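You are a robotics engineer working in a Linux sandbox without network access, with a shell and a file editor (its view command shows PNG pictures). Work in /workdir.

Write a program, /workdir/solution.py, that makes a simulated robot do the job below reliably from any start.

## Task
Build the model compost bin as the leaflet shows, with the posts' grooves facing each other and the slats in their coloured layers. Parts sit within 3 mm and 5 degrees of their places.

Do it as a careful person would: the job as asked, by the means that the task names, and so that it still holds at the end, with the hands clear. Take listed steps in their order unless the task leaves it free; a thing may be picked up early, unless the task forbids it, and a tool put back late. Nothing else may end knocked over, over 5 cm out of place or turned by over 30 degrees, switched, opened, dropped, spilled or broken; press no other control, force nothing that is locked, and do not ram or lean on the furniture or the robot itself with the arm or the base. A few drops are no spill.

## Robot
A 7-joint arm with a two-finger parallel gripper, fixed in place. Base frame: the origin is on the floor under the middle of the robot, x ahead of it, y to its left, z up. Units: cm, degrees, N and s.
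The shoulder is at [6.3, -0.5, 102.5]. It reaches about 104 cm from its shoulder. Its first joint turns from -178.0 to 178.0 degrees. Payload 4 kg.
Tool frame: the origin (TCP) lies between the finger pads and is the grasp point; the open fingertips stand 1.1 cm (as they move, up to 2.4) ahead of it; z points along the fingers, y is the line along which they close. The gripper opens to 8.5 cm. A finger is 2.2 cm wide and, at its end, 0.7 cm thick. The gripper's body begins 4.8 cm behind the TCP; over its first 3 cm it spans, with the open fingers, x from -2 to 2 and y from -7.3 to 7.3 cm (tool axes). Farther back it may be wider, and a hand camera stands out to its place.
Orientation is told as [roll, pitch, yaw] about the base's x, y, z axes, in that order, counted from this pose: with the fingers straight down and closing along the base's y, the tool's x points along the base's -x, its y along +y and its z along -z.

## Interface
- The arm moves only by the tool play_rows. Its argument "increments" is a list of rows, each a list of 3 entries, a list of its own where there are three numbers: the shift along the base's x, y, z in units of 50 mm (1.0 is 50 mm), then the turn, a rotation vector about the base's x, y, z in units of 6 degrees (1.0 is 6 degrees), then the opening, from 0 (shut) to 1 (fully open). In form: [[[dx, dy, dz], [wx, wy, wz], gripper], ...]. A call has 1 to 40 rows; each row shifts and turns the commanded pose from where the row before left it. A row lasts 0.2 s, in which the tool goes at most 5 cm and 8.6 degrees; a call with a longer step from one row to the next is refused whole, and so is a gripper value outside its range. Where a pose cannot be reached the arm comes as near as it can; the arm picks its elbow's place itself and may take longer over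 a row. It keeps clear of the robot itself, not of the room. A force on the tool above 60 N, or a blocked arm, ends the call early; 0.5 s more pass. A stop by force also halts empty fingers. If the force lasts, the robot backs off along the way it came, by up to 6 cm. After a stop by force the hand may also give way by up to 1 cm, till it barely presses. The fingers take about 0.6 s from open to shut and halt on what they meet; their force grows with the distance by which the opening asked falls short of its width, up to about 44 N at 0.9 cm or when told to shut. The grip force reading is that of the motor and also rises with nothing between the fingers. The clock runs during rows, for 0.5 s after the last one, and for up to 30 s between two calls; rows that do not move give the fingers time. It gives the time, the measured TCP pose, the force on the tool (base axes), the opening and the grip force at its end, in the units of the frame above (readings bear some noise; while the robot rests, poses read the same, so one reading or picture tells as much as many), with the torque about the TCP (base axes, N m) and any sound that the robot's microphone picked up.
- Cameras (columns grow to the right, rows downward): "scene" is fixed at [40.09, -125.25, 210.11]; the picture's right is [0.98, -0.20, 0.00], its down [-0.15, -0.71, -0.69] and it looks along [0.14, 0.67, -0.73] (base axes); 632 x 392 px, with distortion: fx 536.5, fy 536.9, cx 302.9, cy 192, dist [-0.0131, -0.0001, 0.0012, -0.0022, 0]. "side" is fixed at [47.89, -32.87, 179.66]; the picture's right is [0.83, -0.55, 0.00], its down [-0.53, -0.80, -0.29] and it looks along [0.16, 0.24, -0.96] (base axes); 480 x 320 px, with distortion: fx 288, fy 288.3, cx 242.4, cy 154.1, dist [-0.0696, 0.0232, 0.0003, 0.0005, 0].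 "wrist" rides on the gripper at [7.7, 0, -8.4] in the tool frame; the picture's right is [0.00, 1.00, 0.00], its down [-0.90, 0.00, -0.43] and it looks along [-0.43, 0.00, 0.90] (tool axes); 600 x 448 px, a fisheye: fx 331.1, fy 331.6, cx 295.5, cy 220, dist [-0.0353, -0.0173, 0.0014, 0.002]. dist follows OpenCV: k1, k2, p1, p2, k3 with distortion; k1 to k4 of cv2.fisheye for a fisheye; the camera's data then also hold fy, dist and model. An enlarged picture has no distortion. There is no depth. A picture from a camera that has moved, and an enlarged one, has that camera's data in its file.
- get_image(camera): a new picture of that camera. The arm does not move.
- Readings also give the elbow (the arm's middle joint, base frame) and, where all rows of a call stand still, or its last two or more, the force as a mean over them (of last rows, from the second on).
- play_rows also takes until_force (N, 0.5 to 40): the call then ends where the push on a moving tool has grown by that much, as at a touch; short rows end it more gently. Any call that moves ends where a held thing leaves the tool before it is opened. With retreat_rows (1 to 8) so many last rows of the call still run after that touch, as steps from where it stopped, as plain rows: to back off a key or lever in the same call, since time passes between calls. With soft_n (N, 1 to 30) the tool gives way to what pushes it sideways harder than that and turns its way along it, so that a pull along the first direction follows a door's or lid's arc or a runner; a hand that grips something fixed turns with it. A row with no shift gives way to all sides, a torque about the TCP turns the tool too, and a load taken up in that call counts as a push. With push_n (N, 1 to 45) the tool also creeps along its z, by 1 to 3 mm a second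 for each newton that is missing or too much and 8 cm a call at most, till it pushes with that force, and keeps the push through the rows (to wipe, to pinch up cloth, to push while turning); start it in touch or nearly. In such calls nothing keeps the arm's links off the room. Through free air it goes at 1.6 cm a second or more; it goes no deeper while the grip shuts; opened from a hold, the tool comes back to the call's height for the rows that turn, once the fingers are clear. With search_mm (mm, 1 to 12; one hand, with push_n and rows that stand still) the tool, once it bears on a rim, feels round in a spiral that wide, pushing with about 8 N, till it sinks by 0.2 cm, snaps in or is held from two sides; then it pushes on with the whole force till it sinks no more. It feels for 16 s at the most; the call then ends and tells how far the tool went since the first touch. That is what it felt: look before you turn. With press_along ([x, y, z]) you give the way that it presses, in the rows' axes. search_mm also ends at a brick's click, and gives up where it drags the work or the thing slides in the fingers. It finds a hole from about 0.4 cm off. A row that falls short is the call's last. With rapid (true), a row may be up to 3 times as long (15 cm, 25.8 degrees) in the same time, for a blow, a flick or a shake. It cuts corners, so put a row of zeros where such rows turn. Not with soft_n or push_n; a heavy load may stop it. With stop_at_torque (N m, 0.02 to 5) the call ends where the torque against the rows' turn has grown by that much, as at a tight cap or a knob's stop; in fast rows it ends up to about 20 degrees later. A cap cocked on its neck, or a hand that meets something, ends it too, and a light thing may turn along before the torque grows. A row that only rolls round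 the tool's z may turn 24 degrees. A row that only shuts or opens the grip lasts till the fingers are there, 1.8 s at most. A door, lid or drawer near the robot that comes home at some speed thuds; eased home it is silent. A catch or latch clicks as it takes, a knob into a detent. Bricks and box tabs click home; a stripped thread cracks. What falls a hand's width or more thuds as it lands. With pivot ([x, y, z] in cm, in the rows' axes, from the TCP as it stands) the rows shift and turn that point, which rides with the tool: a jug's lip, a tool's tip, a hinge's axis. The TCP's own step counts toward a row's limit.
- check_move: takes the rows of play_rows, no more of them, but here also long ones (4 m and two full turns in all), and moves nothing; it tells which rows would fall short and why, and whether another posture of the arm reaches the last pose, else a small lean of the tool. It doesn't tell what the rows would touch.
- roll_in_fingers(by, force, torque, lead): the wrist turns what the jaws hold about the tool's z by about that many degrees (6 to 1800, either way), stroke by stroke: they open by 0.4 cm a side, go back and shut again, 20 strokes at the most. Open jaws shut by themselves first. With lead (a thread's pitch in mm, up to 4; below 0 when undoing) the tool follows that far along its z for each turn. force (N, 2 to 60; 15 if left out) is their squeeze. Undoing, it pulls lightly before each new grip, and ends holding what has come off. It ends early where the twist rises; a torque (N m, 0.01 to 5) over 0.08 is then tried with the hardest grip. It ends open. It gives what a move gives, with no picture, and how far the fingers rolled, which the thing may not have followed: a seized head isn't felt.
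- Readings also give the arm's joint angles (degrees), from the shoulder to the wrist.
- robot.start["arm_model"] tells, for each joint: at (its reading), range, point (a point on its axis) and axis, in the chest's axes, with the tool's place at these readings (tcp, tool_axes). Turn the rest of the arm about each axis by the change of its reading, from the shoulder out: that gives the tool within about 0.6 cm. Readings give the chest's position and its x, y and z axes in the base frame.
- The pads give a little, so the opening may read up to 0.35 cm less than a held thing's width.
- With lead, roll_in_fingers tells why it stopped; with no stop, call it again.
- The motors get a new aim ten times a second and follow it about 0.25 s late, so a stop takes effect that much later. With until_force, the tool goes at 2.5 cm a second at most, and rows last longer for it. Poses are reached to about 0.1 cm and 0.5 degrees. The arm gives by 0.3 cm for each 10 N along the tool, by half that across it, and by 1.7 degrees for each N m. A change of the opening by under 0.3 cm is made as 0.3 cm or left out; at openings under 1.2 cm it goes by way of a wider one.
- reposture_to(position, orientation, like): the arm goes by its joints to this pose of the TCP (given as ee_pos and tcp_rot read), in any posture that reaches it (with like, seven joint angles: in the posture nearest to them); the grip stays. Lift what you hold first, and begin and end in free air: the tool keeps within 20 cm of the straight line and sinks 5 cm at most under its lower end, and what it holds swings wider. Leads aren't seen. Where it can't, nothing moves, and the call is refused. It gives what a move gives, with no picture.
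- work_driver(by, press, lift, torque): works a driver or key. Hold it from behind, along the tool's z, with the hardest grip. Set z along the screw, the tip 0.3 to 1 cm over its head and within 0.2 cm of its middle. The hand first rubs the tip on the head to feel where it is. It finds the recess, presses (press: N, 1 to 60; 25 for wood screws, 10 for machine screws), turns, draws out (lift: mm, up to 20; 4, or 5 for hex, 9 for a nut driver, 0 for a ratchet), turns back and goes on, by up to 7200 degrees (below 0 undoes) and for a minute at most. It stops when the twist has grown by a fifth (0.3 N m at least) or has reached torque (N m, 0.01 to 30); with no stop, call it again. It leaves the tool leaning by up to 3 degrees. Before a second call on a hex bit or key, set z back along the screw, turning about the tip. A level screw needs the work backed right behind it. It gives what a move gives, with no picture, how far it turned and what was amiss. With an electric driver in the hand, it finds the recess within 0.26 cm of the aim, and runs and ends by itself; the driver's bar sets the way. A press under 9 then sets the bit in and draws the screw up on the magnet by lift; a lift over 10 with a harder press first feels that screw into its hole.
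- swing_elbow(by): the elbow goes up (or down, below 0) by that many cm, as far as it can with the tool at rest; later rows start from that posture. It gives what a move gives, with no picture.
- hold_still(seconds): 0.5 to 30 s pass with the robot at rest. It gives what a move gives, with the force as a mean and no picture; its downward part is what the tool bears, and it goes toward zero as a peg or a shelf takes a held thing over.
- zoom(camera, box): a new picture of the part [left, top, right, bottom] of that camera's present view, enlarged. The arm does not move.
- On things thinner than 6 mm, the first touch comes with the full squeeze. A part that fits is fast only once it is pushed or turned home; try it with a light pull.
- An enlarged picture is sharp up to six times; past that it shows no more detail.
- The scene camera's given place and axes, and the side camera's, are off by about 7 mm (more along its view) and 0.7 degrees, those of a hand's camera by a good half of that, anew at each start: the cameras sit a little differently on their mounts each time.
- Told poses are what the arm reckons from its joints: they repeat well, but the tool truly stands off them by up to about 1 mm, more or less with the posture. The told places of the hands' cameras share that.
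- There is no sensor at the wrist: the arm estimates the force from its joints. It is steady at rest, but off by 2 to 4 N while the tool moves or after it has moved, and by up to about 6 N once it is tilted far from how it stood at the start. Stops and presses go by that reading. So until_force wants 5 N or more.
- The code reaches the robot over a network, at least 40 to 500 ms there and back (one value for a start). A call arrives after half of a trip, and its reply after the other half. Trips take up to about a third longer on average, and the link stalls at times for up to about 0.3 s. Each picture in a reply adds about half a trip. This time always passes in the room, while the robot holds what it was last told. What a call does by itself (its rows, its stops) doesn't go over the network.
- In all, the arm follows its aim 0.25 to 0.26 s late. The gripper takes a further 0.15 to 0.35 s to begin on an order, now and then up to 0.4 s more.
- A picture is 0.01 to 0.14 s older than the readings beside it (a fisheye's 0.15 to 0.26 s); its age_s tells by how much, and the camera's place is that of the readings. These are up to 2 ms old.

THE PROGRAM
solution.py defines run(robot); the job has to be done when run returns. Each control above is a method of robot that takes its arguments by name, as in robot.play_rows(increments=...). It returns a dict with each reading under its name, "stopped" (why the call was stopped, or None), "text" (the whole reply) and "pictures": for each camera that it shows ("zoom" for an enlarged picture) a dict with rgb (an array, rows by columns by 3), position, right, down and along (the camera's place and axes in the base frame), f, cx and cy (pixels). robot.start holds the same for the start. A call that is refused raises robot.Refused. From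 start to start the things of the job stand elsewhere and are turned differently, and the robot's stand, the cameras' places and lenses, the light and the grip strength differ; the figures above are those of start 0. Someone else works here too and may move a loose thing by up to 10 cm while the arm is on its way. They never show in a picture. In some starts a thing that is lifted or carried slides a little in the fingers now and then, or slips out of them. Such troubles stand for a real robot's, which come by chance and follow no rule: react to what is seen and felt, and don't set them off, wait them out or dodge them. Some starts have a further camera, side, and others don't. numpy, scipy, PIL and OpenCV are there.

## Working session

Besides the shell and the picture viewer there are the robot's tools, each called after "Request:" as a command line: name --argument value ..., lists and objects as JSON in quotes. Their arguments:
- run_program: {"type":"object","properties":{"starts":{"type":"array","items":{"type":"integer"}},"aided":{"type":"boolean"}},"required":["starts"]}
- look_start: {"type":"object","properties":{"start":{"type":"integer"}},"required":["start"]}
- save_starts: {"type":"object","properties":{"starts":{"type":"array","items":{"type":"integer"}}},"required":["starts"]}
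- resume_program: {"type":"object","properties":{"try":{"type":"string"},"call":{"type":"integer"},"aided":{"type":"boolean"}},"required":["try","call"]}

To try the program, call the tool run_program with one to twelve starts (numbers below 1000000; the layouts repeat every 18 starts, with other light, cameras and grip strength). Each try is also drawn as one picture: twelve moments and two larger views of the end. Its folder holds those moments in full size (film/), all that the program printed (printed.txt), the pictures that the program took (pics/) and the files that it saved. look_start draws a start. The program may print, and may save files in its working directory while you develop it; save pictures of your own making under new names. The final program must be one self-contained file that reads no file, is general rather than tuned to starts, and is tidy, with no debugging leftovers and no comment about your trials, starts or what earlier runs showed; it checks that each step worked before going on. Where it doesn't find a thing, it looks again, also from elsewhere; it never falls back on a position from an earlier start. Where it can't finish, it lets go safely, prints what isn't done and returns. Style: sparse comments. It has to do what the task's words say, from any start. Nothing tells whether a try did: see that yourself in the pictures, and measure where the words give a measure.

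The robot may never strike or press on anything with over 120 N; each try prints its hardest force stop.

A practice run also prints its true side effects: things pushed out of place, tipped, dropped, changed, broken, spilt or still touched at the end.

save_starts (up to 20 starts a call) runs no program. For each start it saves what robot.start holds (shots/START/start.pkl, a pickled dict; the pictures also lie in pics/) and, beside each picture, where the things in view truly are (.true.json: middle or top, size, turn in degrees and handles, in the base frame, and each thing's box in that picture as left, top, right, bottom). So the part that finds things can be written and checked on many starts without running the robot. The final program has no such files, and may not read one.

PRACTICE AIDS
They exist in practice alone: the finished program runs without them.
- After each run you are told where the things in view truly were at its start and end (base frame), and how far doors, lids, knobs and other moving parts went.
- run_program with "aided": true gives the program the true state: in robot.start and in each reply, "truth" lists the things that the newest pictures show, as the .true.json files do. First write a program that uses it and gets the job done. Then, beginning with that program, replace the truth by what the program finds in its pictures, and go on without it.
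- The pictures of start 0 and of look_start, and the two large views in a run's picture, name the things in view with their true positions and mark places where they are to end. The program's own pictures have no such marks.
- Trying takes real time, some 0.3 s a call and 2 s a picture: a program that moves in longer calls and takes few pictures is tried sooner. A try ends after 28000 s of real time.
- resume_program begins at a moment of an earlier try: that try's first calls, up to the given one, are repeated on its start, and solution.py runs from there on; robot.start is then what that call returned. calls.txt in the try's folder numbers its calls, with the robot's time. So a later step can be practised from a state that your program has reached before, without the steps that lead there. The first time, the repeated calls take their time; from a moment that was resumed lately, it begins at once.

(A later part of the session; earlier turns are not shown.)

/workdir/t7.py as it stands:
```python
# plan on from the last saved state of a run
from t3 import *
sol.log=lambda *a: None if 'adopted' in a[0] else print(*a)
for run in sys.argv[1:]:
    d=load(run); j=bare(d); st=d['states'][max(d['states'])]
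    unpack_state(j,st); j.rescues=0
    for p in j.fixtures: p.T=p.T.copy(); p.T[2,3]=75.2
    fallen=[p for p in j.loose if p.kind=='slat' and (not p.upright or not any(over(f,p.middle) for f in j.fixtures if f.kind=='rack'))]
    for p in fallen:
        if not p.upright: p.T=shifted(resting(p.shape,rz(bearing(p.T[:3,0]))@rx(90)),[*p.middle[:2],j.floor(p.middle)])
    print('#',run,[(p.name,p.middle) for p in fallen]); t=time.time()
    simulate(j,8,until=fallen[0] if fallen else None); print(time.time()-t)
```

```bash
cd /workdir && cat src/f_scene.py
```

```text
# ---------------------------------------------------------------- looking at the table

# Spreads of a guessed pose, along and about three axes.
RESTING = np.array([0.6, 0.6, 0.06, 0.3, 0.3, 6.0])
FITTED = np.array([0.6, 0.6, 0.15, 0.6, 0.6, 6.0])
IN_GROOVES = np.array([0.02, 0.3, 0.3, 0.3, 2.0, 1.0])
FREE = np.array([1.0, 1.0, 1.0, 10.0, 10.0, 10.0])
IN_HAND = np.array([0.5, 0.04, 0.5, 0.5, 5.0, 0.5])
FLAT = ('base', 'rack', 'tray')
TABLE_TOP = block((20, 130), (-100, 100), (60, TABLE))
KIT = {('lid', None): 1, ('tube', None): 1, ('post', None): 4, **{('slat', c): 4 for c in COLOURS}, ('thermometer', None): 1}
RECESSES = {'post': 'socket', 'tube': 'hole', 'slat': 'slot'}
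FLIP = {kind: about_middle(kind, [rx(180)])[0] for kind in TWINS}
MARKS = {
    'post': np.array(rectangle(1.4, 1.4, POST_H) + rectangle(0.7, 0.7, POST_H)),
    'tube': ring(1.25, TUBE_H, 8)[:, 0],
    'slat': strokes(rectangle(6.6, 0.4, SLAT_H), 1.5)[:, 0],
    'lid': np.r_[ring(2.3, LID_H + COLLAR_H, 12)[:, 0], strokes(rectangle(8.8, 8.8, LID_H), 6)[:, 0]],
    'thermometer': np.r_[ring(DIAL_R, DIAL_H / 2, 8)[:, 0], np.outer([-2, -4, -6, -7], UP)],
    'socket': strokes(rectangle(1.5, 1.5, 0), 1.0)[:, 0],
    'hole': ring(1.4, 0, 12)[:, 0],
    'slot': strokes(rectangle(6.6, 0.5, 0), 1.5)[:, 0],
}


def marks(part):
    """The points of a part that a picture must show to measure it."""
    whole = part.kind in RECESSES and not part.upright or part.kind not in MARKS
    return part.skin[::5] if whole else carry(part.T, MARKS[part.kind])


def over(part, points, margin=0.0):
    """Whether points lie above a flat part."""
    return (np.abs(carry(inv(part.T), points)[..., :2]) < part.shape.solids[0][1][:2] + margin).all(-1)


def along(axis):
    return rz(bearing(axis)) @ ry(slant(axis))


class Scene:
    """The robot's knowledge of the table, and the means to look at it."""

    def __init__(self, robot):
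        self.robot, self.arm = robot, Arm(robot)
        self.mount, self.calibrated = np.zeros(6), False
        self.lens = View(robot.get_image(camera='wrist')['pictures']['wrist'], self.mount)
        keep_shot(robot.last['pictures']['wrist'], self)  #DBG
        self.camera = inv(self.arm.tool) @ self.lens.told
        self.base, self.fixtures, self.loose, self.built, self.homes = None, [], [], {}, []
        self.held = self.grip = self.white = None
        self.lost, self.unsure = {}, True

    def parts(self):
        return [p for p in [self.base, *self.fixtures, *self.loose, *self.built.values()] if p and p is not self.held]

    def flats(self):
        return [p for p in self.parts() if p.kind in FLAT]

    def screens(self, *without):
        return [s for p in self.parts() if p not in without for s in p.solids(0.03 if p.kind in FLAT else 0.08)]

    def back(self):
        """Where the leaflet may begin, behind the boards."""
        return max([p.skin[:, 0].max() for p in self.fixtures], default=82.0) + 3

    def front(self):
        """How near to the robot the table is sure to come."""
        return max(p.skin[:, 0].min() for p in self.fixtures if p.kind in FLAT) - 4

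    def world(self, *without):
        """Everything the hand must avoid."""
        solids = [TABLE_TOP] + placed(pose([self.back(), 0, TABLE], ry(-48)), [block((0, 40), (-45, 40), (-20, 0))])
        return Solids(solids + [s for p in self.parts() if p not in without
                                for s in p.solids(0.25 if p.kind in ('post', 'tube', 'holder') and p.upright else 0.0)])

    def floor(self, point):
        flats = [p for p in self.parts() if (p.kind in FLAT or p.kind == 'lid') and over(p, point)]
        return max([p.T[2, 3] + (LID_H if p.kind == 'lid' else 0) for p in flats], default=TABLE)

    def hazard(self, points):
        """How bad it is if the held part falls here: near the table's edge, off the boards, or into the bin."""
        boards = np.concatenate([p.skin for p in self.flats()])
        outside = np.maximum(boards.min(0) + [11, 5, 0] - points, points - boards.max(0) + 4)[..., :2].max(-1).clip(0)
        return (outside / 3) ** 2 + 4 * over(self.base, points, -3.5) * bool(self.held and self.held.kind == 'slat')

    def lose(self, part):
        """Takes a part off the map, to be looked for round its last pose."""
        self.loose = [p for p in self.loose if p is not part]
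        self.built = {key: p for key, p in self.built.items() if p is not part}
        self.lost[part.name], part.hints = part, [part.T] + part.hints[:2]

    def load(self):
        return carry(self.grip, self.held.shape.skin) if self.held else np.zeros((0, 3))

    def body(self):
        return np.r_[hand_skin(self.arm.width), self.load()]

    def travel(self, goal):
        start, body, world = self.arm.tool, self.body(), self.world()
        way = start, goal, body, world, min(1.5, 0.8 * min(world.gap(carry(T, body)) for T in (start, goal)))
        ceiling = max([p.skin[:, 2].max() + 2.5 for p in self.parts()] + [TABLE + 18])
        path = hop(*way) or self.held and low_route(*way, self.load(), self.hazard) or high_route(*way, ceiling)
        if not path:
            raise Trouble('no clear way for the arm')
        note_path(self, path)  #DBG
        pace = 3.0 if self.held else 4.5
        if len(path) > 3:
            self.arm.move(*path[:-1], pace=pace)
            self.arm.raise_elbow()
            path = path[-1:]
        self.arm.move(*path, pace=3.0)

    def in_the_way(self, tool, with_load=True):
        load = placed(tool @ self.grip, self.held.shape.solids, 0.08) if self.held and with_load else []
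        return placed(tool, hand_solids(self.arm.width), 0.1 if with_load else 0.0) + load

    def lens_at(self, tool):
        self.lens.told = tool @ self.camera
        return self.lens.remount(self.mount)

    def picture(self, points=None, margin=0.8, with_load=True):
        """A picture of the hand camera, enlarged round the points if there are any."""
        if points is None:
            shot = self.robot.get_image(camera='wrist')['pictures']['wrist']
        else:
            lens = self.lens_at(self.arm.tool)
            uv = np.clip(lens.project(points), 0, lens.size)
            half = np.clip(np.ptp(uv, axis=0).max() / 2 + margin * lens.scale(points).max(), 50, lens.size.min() / 2 - 1)
            centre = np.clip((uv.min(0) + uv.max(0)) / 2, half, lens.size - half)
            box = [int(x) for x in np.r_[centre - half, centre + half]]
            shot = self.robot.zoom(camera='wrist', box=box)['pictures']['zoom']
        keep_shot(shot, self)  #DBG
        return View(shot, self.mount, self.in_the_way(self.arm.tool, with_load), self.white)

    def facing(self, point, axes, distance, side=0.0):
        """The tool pose that has the point in the middle of the free part of the picture."""
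        return pose(point - axes @ (self.camera[:3, 3] + [-0.19 * distance, side, 0.98 * distance]), axes)

    def views_of(self, points, stances, margin=0.8):
        """Enlarged pictures from stances given as heading (from the robot's), lean, side step and distance."""
        centre, world, views = points.mean(0), self.world(), []
        for heading, lean, side, distance in stances:
            for change, more in itertools.product((0, 10, -10, 20, -20, 30), (0, -3, 3, -6, 7)):
                turn = bearing(centre - SHOULDER) + heading
                T = self.facing(centre, attitude(turn, lean + change * np.cos(np.radians(heading))), distance + more, side)
                if strain(T) < 2 and world.gap(carry(T, self.body())) > 2.5:
                    self.travel(T)
                    views.append(self.picture(points, margin))
                    break
        if not views:
            raise Trouble('no place to look from')
        return views

    def vantage(self, tool, landmarks, skip=0):
        """A pose near `tool`, turned like it, from which the landmarks are in plain view."""
        points = np.concatenate([marks(p) for p in landmarks]) + 0.12 * UP
        ahead, body, world = unit(tool[:3, 0] * [1, 1, 0]), self.body(), self.world()
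        axes, screens = np.stack([ahead, np.cross(UP, ahead), UP]), self.screens(*landmarks)
        steps = itertools.product((0, -4, 4, -8, -13), (0, 3.5, -3.5, 7, -7, 12, -12, 18, -18), (2.5, 5, 8, 11, 15, 20))
        found = []
        for step in sorted(steps, key=norm):
            if len(found) > skip and norm(step) / 40 > sorted(f[0] for f in found)[skip]:
                break
            T = shifted(tool, np.array(step) @ axes)
            if strain(T) > 3.5:
                continue
            lens = self.lens_at(T)
            hidden = ~lens.covers(lens.project(points), 12) | Solids(screens + self.in_the_way(T)).hide(lens.eye, points)
            cost = norm(step) / 40 + 2.5 * hidden.mean() + (max(0, slant(lens.eye - points.mean(0)) - 20) / 40) ** 2
            if self.held:
                cost += step[2] / 40 + self.hazard(carry(T, self.load().mean(0))) / 20
            if world.gap(carry(T, body)) > 1.8:
                found.append((cost, T))
        if len(found) <= skip:
            raise Trouble('no place to look from')
        return sorted(found, key=lambda f: f[0])[skip][1]

    def judge(self, part, views, found, others):
        """Edges confirm a part only as far as its colour is there too."""
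        T, share = found
        if part.material not in ALIKE or part in self.built.values():
            return T, share
        colour = colour_share(views, part.material, part.shape, T, others)
        log('        colour %s %.2f edges %.2f' % (part.name, colour, share))  #DBG
        return T, share * min(1.0, 0.1 + colour / 0.7)

    def refit(self, part, views, span=0.6, turns=(0,), sigma=RESTING, twins=yaws(1)):
        """Best pose of a part near its believed one, and how well the pictures confirm it."""
        others = self.screens(part, *(self.flats() if part.kind in RECESSES.values() else ()))
        frame = pose(marks(part).mean(0), rz(bearing(part.T[:3, 0])))
        if part.kind in FLAT or part.kind in RECESSES.values():
            sigma = sigma * [1, 1, 0, 0, 0, 1]
        guesses = [frame @ turned(rz(a)) @ inv(frame) @ part.T @ S for a in turns for S in twins]
        step = max(0.05, span / 12)
        guesses = [part.T] + scan(views, part.shape, guesses, span, step, others, min(4, len(guesses)))
        fits = [fit(views, part.shape, T, sigma, others, 2.5 * step, pose(marks(Part(part.kind, T)).mean(0), frame[:3, :3]))
                for T in guesses]
        T, share = max((self.judge(part, views, f, others) for f in fits), key=lambda f: f[1])
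        show('refit ' + part.name, views, part.shape, part.T, T, others, share)  #DBG
        return T, share

    def measure(self, part, fitted=False):
        """Updates a part from an enlarged picture; returns how far it was off, or None if it is not there."""
        views = [self.picture(marks(part), 1.2)]
        built = part in self.built.values()
        twins = yaws(4 if part.kind == 'post' and part.upright and not built else 1)
        sigma = RESTING if not (fitted or built) else IN_GROOVES if part.kind == 'slat' else FITTED
        T, share = self.refit(part, views, 0.6, (0,), sigma, twins)
        if share < 0.7:
            wider = self.refit(part, views, 1.5, range(-12, 13, 3), sigma, twins)
            T, share = wider if wider[1] > share + 0.15 else (T, share)
        if share < 0.5:
            return None
        shift, turn = difference(part.T, T)
        part.T = T
        return norm(shift) + norm(turn) / 10

    def inspect(self, tool, landmarks, fitted=False):
        """Measures the landmarks from near a tool pose, if need be from a second place."""
        for skip in (0, 6):
            self.travel(self.vantage(tool, landmarks, skip))
            changes = [self.measure(p, fitted) for p in landmarks]
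            if None not in changes:
                return max(changes)
        part = landmarks[changes.index(None)]
        self.unsure |= part not in self.loose
        if part.kind in TWINS:
            self.lose(part)
        raise Trouble('the %s is not where it was' % part.name)

    def measure_grip(self):
        """Finds how the held part sits between the fingers."""
        part, tool = self.held, self.arm.tool
        T, lens = tool @ self.grip, self.lens_at(tool)
        lens.hand = self.in_the_way(tool, False)
        points = carry(T, lens.visible(part.shape, T, ()).mean(1))
        views = [self.picture(points, 0.5, False)]
        pads = tool @ pose([0, 0, fingertip(self.arm.width) - 1.0])
        sigma = IN_HAND * ([1, 1, 1, 6, 1, 6] if self.arm.width > 2.7 or part.kind == 'thermometer' else 1)
        best = fit_held(views, part.shape, T, sigma, pads)
        keep_grip(part, T, sigma, pads, best[0], self)  #DBG
        show('grip ' + part.name, views, part.shape, T, best[0], (), best[1], pads)  #DBG
        if best[1] < 0.45:
            raise Trouble('cannot see how the %s is held' % part.name)
        self.grip = inv(tool) @ best[0]


# ---------------------------------------------------------------- finding the parts

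ALL_ROUND = [(0, 45, 0, 24), (0, 20, 13, 23), (0, -8, 0, 24), (0, 20, -13, 23)]
WIDE_ROUND = [(0, 12, 0, 36), (0, 26, 12, 34), (0, 26, -12, 34), (0, -4, 0, 34)]
BOARD_TOP = TABLE + BOARD_H


class Finder(Scene):
    def __init__(self, robot):
        super().__init__(robot)
        self.asides = itertools.cycle((0.0, 5.0, -5.0))

    def missing(self, kind, colour=None):
        return KIT[kind, colour] - sum((p.kind, p.colour) == (kind, colour) for p in self.parts())

    def refresh(self):
        """Looks for lost parts where they were last, and failing that over the whole table."""
        if self.lost or self.unsure:
            self.arm.set_opening(FULL_OPENING)
        for part in list(self.lost.values()):
            self.unsure = self.unsure or not self.examine(part, part.middle)
        for _ in range(2):
            if self.unsure:
                self.survey(next(self.asides))
                self.unsure = any(self.missing(*k) > 0 for k in KIT)
        self.lost, self.unsure = {}, False

    def survey(self, aside):
        views = self.overview(aside)
        (self.check_base if self.calibrated else self.find_base)(views)
        spots = [p.T for p in self.fixtures if p.kind in FLAT]
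        if len(spots) < 2:
            wood = sum(plan_view(views, t, [BOARD_TOP]) for t in ('wood', 'lid', 'post') + COLOURS).clip(0, 1)
            found = peaks(wood, (15, 15.2), range(-45, 45, 3), 2, 0.4)
            spots = sorted((raised(T, self.base.T[2, 3] - BASE_H + BOARD_H) for T, _ in found), key=lambda T: -T[1, 3])
        for T in spots:
            views += self.views_of(carry(T, rectangle(17, 17, 0)), [
                (0, 12, 0, 42), (0, 26, 9 + aside, 40), (0, 26, -9 + aside, 40), (0, -4, 0, 40)], 1.0)
        self.fixtures = [p for p in self.fixtures if p.kind not in FLAT] + [
            p for kind, T in zip(('rack', 'tray'), spots) for p in self.confirm(kind, [(T, 1)], 0, views, 1, None, range(-4, 5), 2.0, 0.25)]
        if len(self.flats()) < 3:
            raise Trouble('the rack and the tray are not both in view')
        self.find_standing(views)
        for kind, colour in KIT:
            for _ in range(self.missing(kind, colour)):
                part = Part(kind, np.eye(4), colour)
                if not self.search(self.lost.get(part.name, part), views):
                    break
        show_all(self, views)  #DBG

    def overview(self, aside):
        views = []
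        for x, y, heading in ((62, 20, 8), (64, -10, -4), (60, -38, -14)):
            axes = attitude(heading, 10)
            T = lifted(pose([x - aside, y + aside, TABLE + 50] - axes @ self.camera[:3, 3], axes), 0)
            if not self.base and not views:
                self.arm.move(raised(self.arm.tool, max(0, TABLE + 34 - self.arm.tool[2, 3])))
                self.arm.reposture(T)
            self.travel(T)
            views.append(self.picture())
        self.white = table_white(views)
        for v in views:
            v.white = self.white
        return views

    def base_by_colour(self, views):
        spots = peaks(plan_view(views, 'base', [TABLE + BASE_H]), (10, 10), range(0, 90, 3), 1, 0.15)
        if not spots:
            raise Trouble('the base is not in view')
        return raised(spots[0][0], TABLE + BASE_H)

    def find_base(self, views):
        """Finds the base, and on it how the hand's camera truly sits."""
        self.base = Part('base', self.base_by_colour(views))
        close = self.views_of(carry(self.base.T, rectangle(10, 10, 0)), [
            (0, 24, 0, 33), (0, 8, 9, 32), (75, 15, 0, 32), (135, -3, 0, 31), (0, 8, -9, 32), (-75, 15, 0, 32),
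            (-135, -3, 0, 31)], 1.5)
        result = calibrate(close, self.base.T, self.mount)
        log('calibration', len(close), result and (result[0], result[1][:3, 3], bearing(result[1][:3, 0]), result[2]))  #DBG
        if result is None or result[2] > 0.04:
            raise Trouble('the base did not show well enough to calibrate the camera')
        self.mount, self.base.T, self.calibrated = result[0], result[1], True
        for v in views:
            v.remount(self.mount)

    def check_base(self, views):
        """Follows the base, with what is built on it, if it has been moved."""
        before = self.base.T
        for again in (False, True):
            if again:
                self.move_base(nearest(self.base_by_colour(views) @ yaws(4), before))
            close = self.views_of(carry(self.base.T, rectangle(10, 10, 0)), [(0, 24, 0, 36), (0, 8, 10, 35), (0, 8, -10, 35)], 3.0)
            views += close
            for span, turns in ((0.6, (0,)), (3.0, range(-8, 9, 2))):
                T, share = self.refit(self.base, close, span, turns)
                if share > 0.55:
                    return self.move_base(T)
        self.move_base(before)
        raise Trouble('the base is not in view')

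    def move_base(self, T):
        for part in self.built.values():
            part.T = T @ inv(self.base.T) @ part.T
        self.base.T = T

    def confirm(self, kind, spots, height, views, count, colour=None, turns=(0,), span=0.9, least=0.5):
        """The best-fitting parts of a kind at the spots found by colour."""
        found = []
        for T, score in spots:
            part = Part(kind, raised(T, height), colour)
            near = [v for v in views if v.covers(v.project(part.middle))]
            if near and (kind in FLAT or all(norm(part.middle - p.middle) > 1.5 for p in self.parts())):
                part.T, share = self.refit(part, sorted(near, key=lambda v: -v.scale(part.middle))[:4], span, turns)
                log('      colour %.2f' % score, T[:2, 3])  #DBG
                if share > least:
                    found.append((share + score / 2, part))
        best = []
        for _, part in sorted(found, key=lambda f: -f[0]):
            if len(best) < count and all(norm(part.middle - p.middle) > 2.0 for p in best):
                best.append(part)
        return best

    def find_standing(self, views):
        """Finds the parts that stand on the boards, and remembers the recesses that hold them."""
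        boards, foot = [p for p in self.fixtures if p.kind in FLAT], BOARD_TOP - SLOT_DEPTH
        zone = np.any([over(p, GROUND, 1.0) for p in boards], 0)

        def wanted(kind, colour=None):
            return self.missing(kind, colour) * (Part(kind, None, colour).name not in self.lost)

        def standing(material, heights, half, turns, count):
            return peaks(plan_view(views, material, BOARD_TOP + np.array(heights)) * zone, half, turns, count + 1, 0.15)

        if self.missing('lid'):
            for T, score in peaks(plan_view(views, 'lid', [BOARD_TOP + LID_FOOT + LID_H]), (8.7, 8.7), range(0, 90, 3), 1, 0.4):
                self.loose += self.confirm('lid', [(T, score)], self.floor(T[:3, 3]) + LID_FOOT, views, 1, None, range(-3, 4))
        if wanted('tube'):
            self.loose += self.confirm('tube', standing('tube', (2, 5, 8, 11), (0.9, 0.9), [0], 1), foot, views, 1)
        if wanted('post'):
            spots = standing('post', (2, 5, 8), (1.1, 1.1), [0], 5)
            self.loose += self.confirm('post', spots, foot, views, wanted('post'), None, range(0, 360, 6))
            spots = [s for s in spots if all(norm((s[0][:3, 3] - p.middle)[:2]) > 3 for p in self.loose)]
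            self.fixtures += self.confirm('holder', spots, BOARD_TOP, views, 3 - len(self.fixtures))
        for colour in COLOURS:
            if wanted('slat', colour):
                spots = standing(colour, [2.2], (6.35, 0.4), range(0, 180, 3), 4)
                self.loose += self.confirm('slat', spots, foot, views, wanted('slat', colour), colour, range(-2, 3), least=0.4)
        for part, board in itertools.product(self.loose, boards):
            if (part.kind in RECESSES and part.upright and over(board, part.middle) and part.T[2, 3] < foot + SLOT_DEPTH / 2
                    and all(norm(p.T[:2, 3] - part.T[:2, 3]) > 2 for p in self.recesses())):
                self.homes.append((RECESSES[part.kind], board.kind, inv(board.T) @ raised(part.T, SLOT_DEPTH)))

    def recesses(self):
        return [Part(kind, board.T @ T) for kind, on, T in self.homes for board in self.fixtures if board.kind == on]

    def spots(self, part, plan, count, contrast):
        """The places that stand out in a map, with those first where the part is likely to be."""
        if part.name in self.lost:
            likely = norm((GROUND - part.middle)[..., :2], axis=-1) < 15
        else:
            likely = np.any([over(p, GROUND, 4.0) for p in self.fixtures if p.kind == ('rack' if part.colour else 'tray')], 0)
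        zone = np.any([over(p, GROUND, 25.0 if part.name in self.lost else 5.0) for p in self.flats()], 0)
        found = peaks(plan * zone * (GROUND[..., 0] < self.back()) * np.where(likely, 1.0, 0.3), (1.6, 1.6), [0], count, 0.01, contrast)
        log('spots', part.name, [(T[:2, 3], round(s, 3)) for T, s in found])  #DBG
        return [T[:3, 3] for T, _ in found]

    def search(self, part, views):
        """Examines the places where the pictures show something unknown in the part's colour."""
        if part.kind == 'thermometer':
            return self.search_thermometer(part, views, 5)
        known = [s for p in self.parts() if p.material in ALIKE[part.material] for s in p.solids(0.2)]
        plan = sum(plan_view(views, part.material, [TABLE + h], known) for h in (0.8, 2.2, 3.6))
        places = self.spots(part, plan, 4, 0.3) + [part.middle] * (part.name in self.lost)
        return any(self.examine(part, place) for place in places)

    def search_thermometer(self, part, views, count):
        """Steel has no colour of its own: it shows by edges that no known thing accounts for."""
        plates = [p for p in self.parts() if p.kind in FLAT + ('lid',)]
        outlines = np.concatenate([carry(raised(p.T, -depth), p.shape.lines) for p in plates + self.recesses()
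                                   for depth in np.arange(0, {'base': BASE_H, 'lid': 0}.get(p.kind, BOARD_H) + 0.3, 0.45)])
        known = [s for p in self.parts() if p not in plates for s in p.solids(0.3)]
        cues = {v: strange_edges(v, outlines) for v in views if v.fisheye is None}
        plan = np.max([plan_view(cues, cues.get, [TABLE + h], known) for h in (1.2, 2.6, 4.0)], 0)
        if ('lid',) in self.built:
            lid = self.built['lid',]
            plan = np.where(over(lid, GROUND), plan_view(cues, cues.get, [lid.T[2, 3] + 2.4]), plan)
        return any(self.locate_thermometer(part, place) for place in self.spots(part, plan, count, 0.3))

    def keep(self, part, T, share):
        """Puts a part on the map if the pictures confirm it and it rests on something."""
        solid = skin(part.shape.solids[:1 if part.kind == 'thermometer' else None], 0.4)
        gap = Solids(self.screens() + [TABLE_TOP]).gap(carry(T, solid))
        log('   keep', part.name, '%.2f gap %.2f' % (share, gap), carry(T, part.shape.middle), T[:3, 0], T[:3, 2], true_place(self, part, T))  #DBG
        if share < 0.5 or not (-1.7 if part.kind != 'thermometer' else -0.5) < gap < 0.4:
            return False
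        part.T = T
        self.loose.append(part)
        self.lost.pop(part.name, None)
        return True

    def examine(self, part, place):
        """Looks from four sides for a part that lies any way up near a place."""
        if part.kind == 'thermometer':
            around = np.array([*place[:2], self.floor(place)]) + ring(14, 0, 8)[:, 0]
            return (self.locate_thermometer(part, part.T[:3, 3])
                    or self.search_thermometer(part, self.views_of(around, WIDE_ROUND, 0), 2))
        things = [p for p in self.parts() if p.kind not in FLAT + ('lid',)]
        alike, screens = ([s for p in things if (p.material in ALIKE[part.material]) == same for s in p.solids(0.15)]
                          for same in (True, False))
        for reach in (11.0, 9.0):
            centre = np.array([*place[:2], self.floor(place) + max(1.5, part.shape.middle[2])])
            views = self.views_of(centre + ring(reach, 0, 8)[:, 0], ALL_ROUND, 0)
            votes = [evidence(v, part.material, alike, screens) for v in views]
            found = lump(views, votes, centre, self.world())
            note_lump(self, part, views, votes, centre, found)  #DBG
            if found is None:
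                return False
            place, axes = found
            if norm((place - centre)[:2]) < 4:
                break
        return self.keep(part, *self.pose_of(part, views, votes, place, axes[0 if part.kind == 'lid' else 2]))

    def pose_of(self, part, views, votes, middle, axis):
        """Pose of a part from its rough middle and axis. Its top is up, or else away from where its foot came down."""
        shape, others = part.shape, self.screens()
        upwards = axis[2] if abs(axis[2]) > 0.5 else axis @ (middle - [*part.T[:2, 3], middle[2]] + part.T[:3, 2])
        frame = pose(middle, along(axis if upwards > 0 else -axis))
        period, posture = {'slat': (180, ry(-90)), 'tube': (1, rz(0))}.get(part.kind, (90, rz(0)))
        guesses = [frame @ turned(rz(a) @ posture) @ pose(-shape.middle) for a in range(0, period, 30)]
        covers = sorted((cover_best(views, votes, shape, T, self.floor(middle)) for T in guesses), key=lambda c: -c[1])
        twins = yaws(4) if part.kind == 'post' else yaws(1)
        guesses = [T @ S for T, score in covers[:3] if score >= covers[0][1] - 0.3 * abs(covers[0][1]) for S in twins]
        T, share = max((self.judge(part, views, fit(views, shape, T, FREE, others, 0.4), others) for T in guesses + part.hints),
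                       key=lambda f: f[1])
        if part.kind == 'slat' and abs(T[2, 1]) > 0.97:
            middle = carry(T, shape.middle)
            flat = shifted(resting(shape, rz(bearing(T[:3, 0])) @ rx(90)), [*middle[:2], self.floor(middle)])
            flat, flat_share = self.judge(part, views, fit(views, shape, flat, RESTING, others), others)
            T, share = (flat, flat_share) if flat_share > share - 0.15 else (T, share)
        show('examine ' + part.name, views, shape, covers[0][0], T, others, share, always=True)  #DBG
        return T @ FLIP[part.kind] if part.kind == 'slat' and T[2, 2] < 0 else T, share

    def locate_thermometer(self, part, place):
        """Finds the thermometer, lying or standing on its dial, from the place of its head."""
        head, world, others = np.array([*place[:2], self.floor(place) + DIAL_R]), self.world(), self.screens()
        views = self.views_of(head + ring(7.0, 0, 8)[:, 0], [(0, 22, 0, 25), (65, 0, 0, 25), (-65, 0, 0, 25)], 0)
        guesses = [raised(p.T, HOLDER_H) for p in self.fixtures if p.kind == 'holder' and norm(p.T[:2, 3] - head[:2]) < 4]
        for floor in {self.floor(head + d) for d in ring(1.5, 0, 8)[:, 0]}:
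            guesses.append(pose([*head[:2], floor + DIAL_H], rx(180)))
            for heading, tilt in itertools.product(range(0, 360, 8), (14.5, 7, 0, -7, -13, 22)):
                T = pose([*head[:2], floor + DIAL_R + 0.1], rz(heading) @ ry(90 - tilt)) @ pose(-DIAL_H / 2 * UP)
                if -0.6 < world.gap(carry(T, np.outer([-3, -4, -5, -6, -7], UP))) < (0.9 if tilt else 9):
                    guesses.append(T)
        guesses = scan(views, part.shape, guesses, 2.6, 0.2, others, 6) + part.hints
        T, share = max((fit(views, part.shape, T, FREE, others, 0.4) for T in guesses), key=lambda f: f[1])
        show('thermometer', views, part.shape, guesses[0], T, others, share)  #DBG
        return norm(T[:2, 3] - head[:2]) < 5 and self.keep(part, pose(T[:3, 3], along(T[:3, 2])), share)
```

```bash
cd /workdir && cat t3.py && time python t7.py 019_start16 2>&1 | cut -c1-200 | head -30
```

```text
from off import *
import time,sys
def finish(j,upto):
    for keys in STAGES[:upto]:
        for k in keys:
            p=[p for p in j.loose if p.name==label(k)][0]
            j.loose.remove(p); p.T=j.site(k).goal(); j.built[k]=p
def simulate(j,steps=30,routes=False,until=None):
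    n=0
    for n in range(steps):
        if not j.open_sites() or until is not None and until not in j.loose: break
        t=time.time()
        try: part,move=j.rescue() or j.plan()
        except Trouble as e: print(e); return None
        note_move(j,part,move)
        if isinstance(move,Drag):
            part.T=shifted(part.T,move.shift); continue
        cost,g,goal,site=move
        if routes:
            T=handled(part); start=raised(T@g.G,j.clearance(part,T)); end=raised(goal,site.depth+2.5)@g.G
            j.held,j.grip=part,inv(g.G); j.arm.width=g.width
            t1=time.time(); world=j.world(); body=j.body()
            path=low_route(start,end,body,world,min(1.5,0.8*min(world.gap(carry(T,body)) for T in (start,end))),j.load(),j.hazard)
            if path:
                low=[carry(T,j.load())[:,2].min()-TABLE for T in path]
                print('     plan %.1fs route %.1fs'%(t1-t,time.time()-t1),len(path),np.round(low).astype(int))
                j.paths.append([carry(T@j.grip,part.shape.middle) for T in path])
            else: print('     NO LOW ROUTE')
            j.held=None
        part.T=site.settled()@inv(site.goal())@goal
        if part.kind=='slat' and part.T[2,2]<0: part.T=part.T@FLIP['slat']
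        j.adopt()
    return n
if __name__=='__main__':
  sol.log=lambda *a: None if 'adopted' in a[0] else print(*a)
  for run in sys.argv[1:]:
    d=load(run); j=bare(d); j.paths=[]
    first=[p.skin for p in j.parts()]
    simulate(j,routes=True)
    im=np.full((800,1100,3),255,np.uint8)
    px=lambda p:(int(450-p[1]*10),int(1050-p[0]*10))
    for s in first:
        for p in s: cv2.circle(im,px(p),1,(180,180,180),-1)
    for k,path in enumerate(j.paths):
        col=tuple(int(c) for c in np.random.default_rng(k).integers(0,220,3))
        for a,b in zip(path,path[1:]): cv2.line(im,px(a),px(b),col,2)
    cv2.imwrite('view/routes.png',im[150:700])
# 019_start16 [('brown slat', array([ 46.45, -42.92,  75.5 ]))]
== rest z90 [ 47.76 -42.83] brown slat [ 46.45 -42.92  75.5 ] z90 cost 57.4 leans 0 0 w 3.2 [0.   2.18 1.6 ] t 0 real 8 call 0
== rest z90 [ 50.07 -38.4 ] brown slat [ 49.36 -42.83  75.5 ] z90 cost 57.4 leans 0 0 w 3.2 [0.   2.18 1.6 ] t 0 real 18 call 0
== rest z90 [ 47.76 -42.83] brown slat [ 49.27 -39.79  75.5 ] z90 cost 57.4 leans 0 0 w 3.2 [ 0.   -2.18  1.6 ] t 0 real 26 call 0
== rest z90 [ 48.47 -41.17] brown slat [ 49.36 -42.83  75.5 ] z90 cost 57.4 leans 0 0 w 3.2 [ 0.   -2.18  1.6 ] t 0 real 36 call 0
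== rest z90 [ 47.76 -42.83] brown slat [ 49.27 -39.79  75.5 ] z90 cost 57.4 leans 0 0 w 3.2 [ 0.   -2.18  1.6 ] t 0 real 45 call 0
== rest z90 [ 48.47 -41.17] brown slat [ 49.36 -42.83  75.5 ] z90 cost 57.4 leans 0 0 w 3.2 [ 0.   -2.18  1.6 ] t 0 real 55 call 0
== rest z90 [ 47.76 -42.83] brown slat [ 49.27 -39.79  75.5 ] z90 cost 57.4 leans 0 0 w 3.2 [ 0.   -2.18  1.6 ] t 0 real 64 call 0
== rest z90 [ 48.47 -41.17] brown slat [ 49.36 -42.83  75.5 ] z90 cost 57.4 leans 0 0 w 3.2 [ 0.   -2.18  1.6 ] t 0 real 72 call 0
72.36805605888367
real	1m14.129s
user	1m13.974s
sys	0m0.131s
```

```bash
cd /workdir && grep -n "^==\|TROUBLE\|keep\|adopted\|lowered\|dragged\|touch" runs/019_start6/log.txt | cut -c1-230 | sed -n 1,200p | awk 'NR>20' | head -150
```

```text
366:  lowered to -0.08 (0, 0)
373:  adopted ('post', 3) 0.11 [-0.01 -0.08 -0.08 -0.16 -0.03  0.14]
374:== ('tube',) tube [ 53.06 -21.91  81.65] z0 cost 0.0 leans 0 0 w 2.2 [ 0.   0.  12.4] t 649.3 real 872 call 277
389:  lowered to 0.02 (0, 0)
393:  adopted ('tube',) 0.15 [-0.06 -0.06  0.04  0.01 -0.11  3.57]
394:== ('slat', 1, 0) brown slat [68.53 15.99 76.03] z0 cost 0.9 leans 15 15 w 0.6 [ 1.37 -0.    4.07] t 705.7 real 931 call 303
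419:  lowered to -0.05 (0, 0)
423:  adopted ('slat', 1, 0) 0.10 [0.07 0.01 0.03 0.03 0.   0.15]
424:== ('slat', 3, 0) brown slat [63.55 16.   76.03] z0 cost 1.1 leans 15 15 w 0.6 [-1.37  0.    4.07] t 772.9 real 1002 call 332
431:TROUBLE a part slipped out of the fingers t 800.3 call 341 [63.66 14.72 82.17]
440:   keep brown slat 0.79 gap 0.02 [62.35 15.37 75.53] [-0.03 -1.   -0.  ] [-1.    0.03  0.  ] truth - found [-0.05  0.03 -0.03] {'name': 'brown slat', 'size': [12.7, 0.6, 3.2], 'yaw': -92.0, 'tilt': 90, 'foot_top_z': [75.2, 75.
441:== drag brown slat [62.35 15.37 75.53] [ 6.13 -5.14  0.  ] lean 0 heading 120 [62.35 15.37 78.23] t 835.2 real 1066 call 356
442:  touch [-0.05  0.01 -0.05  0.    0.    0.3 ] [ 1.2 -1.7  0.2]
443:  dragged [ 6.13 -5.14  0.  ] [ 6.05 -4.88 -0.06  0.22  0.01  0.3 ] [-0.4  2.2  8.5]
454:   keep brown slat 0.85 gap 0.01 [66.75 11.94 75.52] [ 0.03  1.   -0.  ] [-1.    0.03  0.  ] truth - found [-0.05  0.06 -0.02] {'name': 'brown slat', 'size': [12.7, 0.6, 3.2], 'yaw': -92.0, 'tilt': 90, 'foot_top_z': [75.2, 75.
455:== rest z90 [68.53 17.59] brown slat [66.75 11.94 75.52] z90 cost 20.4 leans 65 -25 w 3.2 [-6.11 -1.28  1.6 ] t 900.9 real 1132 call 376
465:TROUBLE a part slipped out of the fingers t 932.8 call 386 [66.64  6.   80.33]
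476:   keep brown slat 0.78 gap 0.02 [66.89 11.87 75.53] [ 0.02  1.   -0.  ] [-1.    0.02  0.  ] truth - found [-0.09  0.03 -0.03] {'name': 'brown slat', 'size': [12.7, 0.6, 3.2], 'yaw': -91.0, 'tilt': 90, 'foot_top_z': [75.2, 75.
477:== rest z90 [68.53 17.59] brown slat [66.89 11.87 75.53] z90 cost 20.4 leans 65 -25 w 3.2 [-6.11 -1.28  1.6 ] t 971.3 real 1202 call 402
503:   keep brown slat 0.82 gap -0.00 [62.71 16.99 75.5 ] [-0.04  1.    0.  ] [-1.   -0.04  0.  ] truth - found [-0.11  0.01 -0.  ] {'name': 'brown slat', 'size': [12.7, 0.6, 3.2], 'yaw': -88.0, 'tilt': 90, 'foot_top_z': [75.2, 75
504:== rest z90 [ 48.51 -28.2 ] brown slat [62.71 16.99 75.5 ] z90 cost 36.4 leans 5 5 w 3.2 [-4.2  -2.26  1.6 ] t 1047.9 real 1282 call 436
510:TROUBLE a part slipped out of the fingers t 1076.2 call 444 [62.97 12.84 81.32]
520:   keep brown slat 0.90 gap 0.01 [62.88 16.99 75.52] [ 0.05 -1.   -0.  ] [-1.   -0.05  0.  ] truth - found [-0.08  0.01 -0.02] {'name': 'brown slat', 'size': [12.7, 0.6, 3.2], 'yaw': -88.0, 'tilt': 90, 'foot_top_z': [75.2, 75.
521:== rest z90 [ 48.51 -28.2 ] brown slat [62.88 16.99 75.52] z90 cost 35.0 leans 0 0 w 3.2 [2.   2.18 1.6 ] t 1111.5 real 1350 call 459
533:  lowered to 0.06 (0, 0)
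543:   keep brown slat 0.98 gap 0.03 [ 47.23 -27.41  75.54] [-0.5  -0.87 -0.  ] [ 0.87 -0.5   0.  ] truth - found [-0.03  0.01 -0.04] {'name': 'brown slat', 'size': [12.7, 0.6, 3.2], 'yaw': -120.0, 'tilt': 90, 'foot_top_z': [75.2,
544:== rest z90 [68.54 14.39] brown slat [ 47.23 -27.41  75.54] z90 cost 22.1 leans 65 -25 w 3.2 [ 4.11 -1.83  1.6 ] t 1183.9 real 1434 call 486
559:  lowered to 0.78 (0, 0)
566:  lowered to -0.04 (0, 0)
576:   keep brown slat 0.72 gap -0.51 [68.62 15.88 80.65] [-0. -0.  1.] [0.01 1.   0.  ] truth - found [-0.02  0.02  0.05] {'name': 'brown slat', 'size': [12.7, 0.6, 3.2], 'yaw': 180.0, 'tilt': 90, 'foot_top_z': [74.4, 87.1]}
577:== ('slat', 3, 0) brown slat [68.62 15.88 80.65] z90 cost 5.8 leans 70 -20 w 0.6 [ 0.99 -0.   -0.83] t 1285.7 real 1551 call 529
594:  lowered to 3.00 (0, 0)
608:  lowered to 0.15 (0, 0)
613:  adopted ('slat', 3, 0) 0.09 [ 0.04  0.    0.06 -0.07 -0.01  0.09]
614:== ('slat', 2, 0) brown slat [48.57 15.97 76.02] z0 cost 1.5 leans -15 -15 w 0.6 [ 1.37 -0.    4.07] t 1378.1 real 1678 call 569
637:  lowered to 1.82 (0, 0)
652:  lowered to 0.35 (0, 0)
656:  adopted ('slat', 2, 0) 0.14 [ 0.    0.01  0.1  -0.07 -0.09  0.71]
657:== ('slat', 0, 0) brown slat [43.55 15.94 75.99] z0 cost 1.8 leans -15 -15 w 0.6 [ 1.37 -0.    4.07] t 1469.3 real 1806 call 611
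685:  lowered to -0.03 (0, 0)
690:  adopted ('slat', 0, 0) 0.08 [ 0.01 -0.05  0.02  0.   -0.03  0.2 ]
691:== ('slat', 3, 1) green slat [58.51 31.6  76.04] z0 cost 0.9 leans 15 15 w 0.6 [-1.37  0.    4.07] t 1541.1 real 1895 call 641
708:  lowered to 1.69 (0, 0)
719:  lowered to 1.65 (0, 0)
732:  lowered to 1.74 (1, 0)
746:  lowered to -0.14 (-1, 0)
750:  adopted ('slat', 3, 1) 0.24 [ 0.1   0.02  0.08  0.09  0.11 -1.01]
751:== ('slat', 1, 1) green slat [53.52 31.59 76.04] z0 cost 0.9 leans 15 15 w 0.6 [ 1.37 -0.    4.07] t 1681.5 real 2105 call 703
768:  lowered to 1.91 (0, 0)
782:  lowered to 0.45 (0, 0)
786:  adopted ('slat', 1, 1) 0.23 [ 0.14  0.01  0.15  0.11  0.12 -0.1 ]
787:== ('slat', 2, 1) green slat [58.55 15.98 76.06] z0 cost 0.9 leans -10 -10 w 0.6 [ 1.75 -0.    3.8 ] t 1758.8 real 2227 call 737
808:  lowered to 3.00 (0, 0)
816:TROUBLE cannot see how the green slat is held t 1816.4 call 763 [49.89  8.89 94.6 ]
817:== rest z0 [58.55 15.98] green slat [58.66 15.97 76.  ] z0 cost 9.0 leans -10 -10 w 0.6 [1.75 0.08 3.85] t 1824.7 real 2329 call 765
826:  lowered to 1.21 (0, 0)
833:  lowered to 0.47 (0, 0)
842:   keep green slat 0.75 gap -0.56 [58.66 15.96 76.08] [-0.  1. -0.] [0. 0. 1.] truth - found [-0.06  0.04 -0.08] {'name': 'green slat', 'size': [12.7, 0.6, 3.2], 'yaw': -90.0, 'tilt': 0, 'foot_top_z': [74.4, 77.6]}
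843:== ('slat', 2, 1) green slat [58.66 15.96 76.08] z0 cost 0.8 leans -5 -5 w 0.6 [ 2.12 -0.    3.81] t 1889.8 real 2418 call 796
865:  lowered to -0.09 (0, 0)
869:  adopted ('slat', 2, 1) 0.05 [ 0.   -0.01  0.04  0.   -0.03 -0.02]
870:== ('slat', 0, 1) green slat [48.53 31.6  76.04] z0 cost 1.1 leans 5 5 w 0.6 [ 2.62 -0.    3.81] t 1953.9 real 2502 call 824
889:  lowered to -0.08 (0, 0)
893:  adopted ('slat', 0, 1) 0.09 [ 0.   -0.03  0.04  0.   -0.03  0.51]
894:== ('slat', 1, 2) yellow slat [68.48 31.61 76.03] z0 cost 0.0 leans 0 0 w 0.6 [0.   0.   3.82] t 2020.0 real 2576 call 851
911:  lowered to 0.52 (0, 0)
915:  adopted ('slat', 1, 2) 0.38 [-0.    0.01  0.34  0.36 -0.09  0.53]
916:== ('slat', 3, 2) yellow slat [63.52 31.64 75.98] z0 cost 0.0 leans 0 0 w 0.6 [0.   0.   3.82] t 2077.1 real 2646 call 877
932:  lowered to 1.43 (0, 0)
943:  lowered to 0.36 (0, 0)
953:  adopted ('slat', 3, 2) 0.12 [ 0.01 -0.    0.06 -0.05 -0.02  0.74]
954:== ('slat', 0, 2) yellow slat [53.56 16.   75.99] z0 cost 0.0 leans 0 0 w 0.6 [0.   0.   3.82] t 2167.5 real 2758 call 916
971:  lowered to -0.09 (0, 0)
975:  adopted ('slat', 0, 2) 0.04 [ 0.   -0.01  0.04  0.   -0.03 -0.01]
976:== ('slat', 2, 2) yellow slat [43.54 31.59 76.  ] z0 cost 0.0 leans 0 0 w 0.6 [0.   0.   3.82] t 2222.2 real 2819 call 941
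982:TROUBLE a part slipped out of the fingers t 2244.6 call 949 [43.59 31.57 81.41]
990:   keep yellow slat 0.93 gap -0.46 [43.59 31.52 75.95] [-0.01  1.   -0.  ] [0.01 0.   1.  ] truth - found [-0.09 -0.02  0.05] {'name': 'yellow slat', 'size': [12.7, 0.6, 3.2], 'yaw': -90.0, 'tilt': 0, 'foot_top_z': [74.4, 77.6
991:== ('slat', 2, 2) yellow slat [43.59 31.52 75.95] z0 cost 0.0 leans 0 0 w 0.6 [0.   0.   3.82] t 2275.3 real 2865 call 961
1007:  lowered to -0.15 (0, 0)
1011:  adopted ('slat', 2, 2) 0.10 [ 0.01 -0.08  0.04  0.01 -0.05 -0.06]
1012:== ('lid',) lid [ 61.47 -38.26  76.8 ] z0 cost 0.1 leans 0 0 w 4.4 [0.   0.   3.33] t 2336.0 real 2953 call 986
1023:== ('lid',) lid [ 63.41 -37.97  76.75] z0 cost 0.1 leans -0 0 w 4.4 [0.   0.   3.33] t 2347.4 real 2966 call 991
1041:  lowered to 1.69 (0, 0)
1050:  lowered to 1.71 (0, 0)
1059:  lowered to 1.71 (1, 0)
1068:  lowered to 1.69 (-1, 0)
1076:  lowered to 3.40 (0, 0.7)
1085:  lowered to 1.63 (0, -0.7)
1093:  lowered to 3.32 (2, 0)
1101:  lowered to 3.37 (-2, 0)
1102:TROUBLE the lid does not go in t 2559.5 call 1086 [48.3 -5.3 94.6]
1103:== rest z0 [56.05 23.78] lid [ 63.4  -37.92  76.74] z0 cost 8.7 leans 26 26 w 4.2 [0.57 0.97 3.66] t 2563.8 real 3268 call 1088
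1109:  lowered to -0.05 (0, 0)
1118:   keep lid 0.87 gap -0.05 [56.08 23.73 76.75] [ 0.34 -0.94  0.  ] [-0. -0.  1.] 
1119:== ('lid',) lid [56.08 23.73 76.75] z0 cost 0.1 leans 0 0 w 4.4 [0.   0.   3.33] t 2612.6 real 3316 call 1110
1134:  lowered to 3.50 (0, 0)
1142:  lowered to 3.30 (0, 0)
1152:  lowered to 1.74 (1, 0)
1161:  lowered to 3.26 (-1, 0)
1170:  lowered to 1.74 (0, 0.7)
1180:  lowered to 3.33 (0, -0.7)
1190:  lowered to 1.89 (2, 0)
1198:  lowered to 3.38 (-2, 0)
1199:TROUBLE the lid does not go in t 2822.1 call 1203 [48.64 -3.99 94.49]
1200:== rest z0 [50.06 20.73] lid [56.08 23.72 76.75] z0 cost 10.1 leans -31 -31 w 4.2 [-0.37  1.11  3.57] t 2826.3 real 3598 call 1205
1205:  lowered to 0.01 (0, 0)
1215:   keep lid 0.84 gap -0.05 [50.05 20.89 76.76] [0. 1. 0.] [-0. -0.  1.] 
1216:== ('lid',) lid [50.05 20.89 76.76] z0 cost 0.1 leans 0 0 w 4.4 [0.   0.   3.33] t 2866.7 real 3642 call 1224
1232:  lowered to 1.74 (0, 0)
1241:  lowered to 1.62 (0, 0)
1253:  lowered to 0.67 (1, 0)
1271:   keep lid 0.64 gap -1.09 [49.14 -5.14 87.68] [ 0.25 -0.97  0.  ] [-0.08 -0.02  1.  ] 
1272:== ('lid',) lid [49.14 -5.14 87.68] z5 cost 0.1 leans 5 0 w 4.4 [0.   0.   3.33] t 2988.7 real 3797 call 1277
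1285:  lowered to 3.34 (0, 0)
1293:  lowered to 3.31 (0, 0)
1301:  lowered to 3.32 (1, 0)
1312:  lowered to 0.61 (-1, 0)
1331:TROUBLE the lid is not where it was t 3125.6 call 1339 [48.49  1.98 97.6 ]
1340:   keep lid 0.53 gap -1.08 [49.07 -5.21 87.7 ] [ 0.24 -0.97 -0.01] [-0.09 -0.03  1.  ] 
1341:== ('lid',) lid [49.07 -5.21 87.7 ] z5 cost 0.1 leans 5 0 w 4.4 [0.   0.   3.33] t 3145.6 real 3978 call 1350
1362:  lowered to 0.71 (0, 0)
1381:TROUBLE the lid is not where it was t 3207.6 call 1377 [ 55.89  -4.69 104.66]
1391:   keep lid 0.75 gap -1.11 [48.79 -5.35 87.67] [ 0.08 -1.   -0.01] [-0.08 -0.02  1.  ] 
1392:== ('lid',) lid [48.79 -5.35 87.67] z5 cost 0.1 leans 5 0 w 4.4 [0.   0.   3.33] t 3232.9 real 4075 call 1390
1407:  lowered to 0.49 (0, 0)
1426:TROUBLE the lid is not where it was t 3292.5 call 1416 [ 41.88  -5.95 104.66]
1435:   keep lid 0.54 gap -1.14 [48.5  -5.58 87.67] [ 0.08 -1.   -0.02] [-0.07 -0.03  1.  ] 
1436:== ('lid',) lid [48.5  -5.58 87.67] z4 cost 0.1 leans 4 0 w 4.4 [0.   0.   3.33] t 3318.1 real 4177 call 1428
1453:  lowered to 2.43 (0, 0)
1462:  lowered to 3.69 (0, 0)
1470:  lowered to 3.32 (1, 0)
1478:  lowered to 3.35 (-1, 0)
1486:  lowered to 3.37 (0, 0.7)
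1493:  lowered to 3.30 (0, -0.7)
1501:  lowered to 3.31 (2, 0)
1508:  lowered to 3.21 (-2, 0)
1509:TROUBLE the lid does not go in t 3507.2 call 1519 [48.87 -5.72 95.39]
1520:   keep lid 0.84 gap -0.06 [53.21 20.66 76.75] [-0.1  1.  -0. ] [-0.  0.  1.] 
1521:== ('lid',) lid [53.21 20.66 76.75] z0 cost 0.1 leans 0 0 w 4.4 [0.   0.   3.33] t 3547.6 real 4469 call 1537
1537:  lowered to 3.32 (0, 0)
1545:  lowered to 3.32 (0, 0)
1553:  lowered to 3.35 (1, 0)
1561:  lowered to 3.32 (-1, 0)
1569:  lowered to 3.38 (0, 0.7)
1577:  lowered to 3.31 (0, -0.7)
1585:  lowered to 3.33 (2, 0)
1593:  lowered to 3.31 (-2, 0)
1594:TROUBLE the lid does not go in t 3745.3 call 1628 [48.99 -4.81 94.75]
1595:== rest z0 [50.06 20.73] lid [53.25 20.67 76.78] z0 cost 8.1 leans 1 1 w 4.2 [-0.09  0.02  3.78] t 3749.7 real 4678 call 1630
1600:  lowered to -0.04 (0, 0)
```

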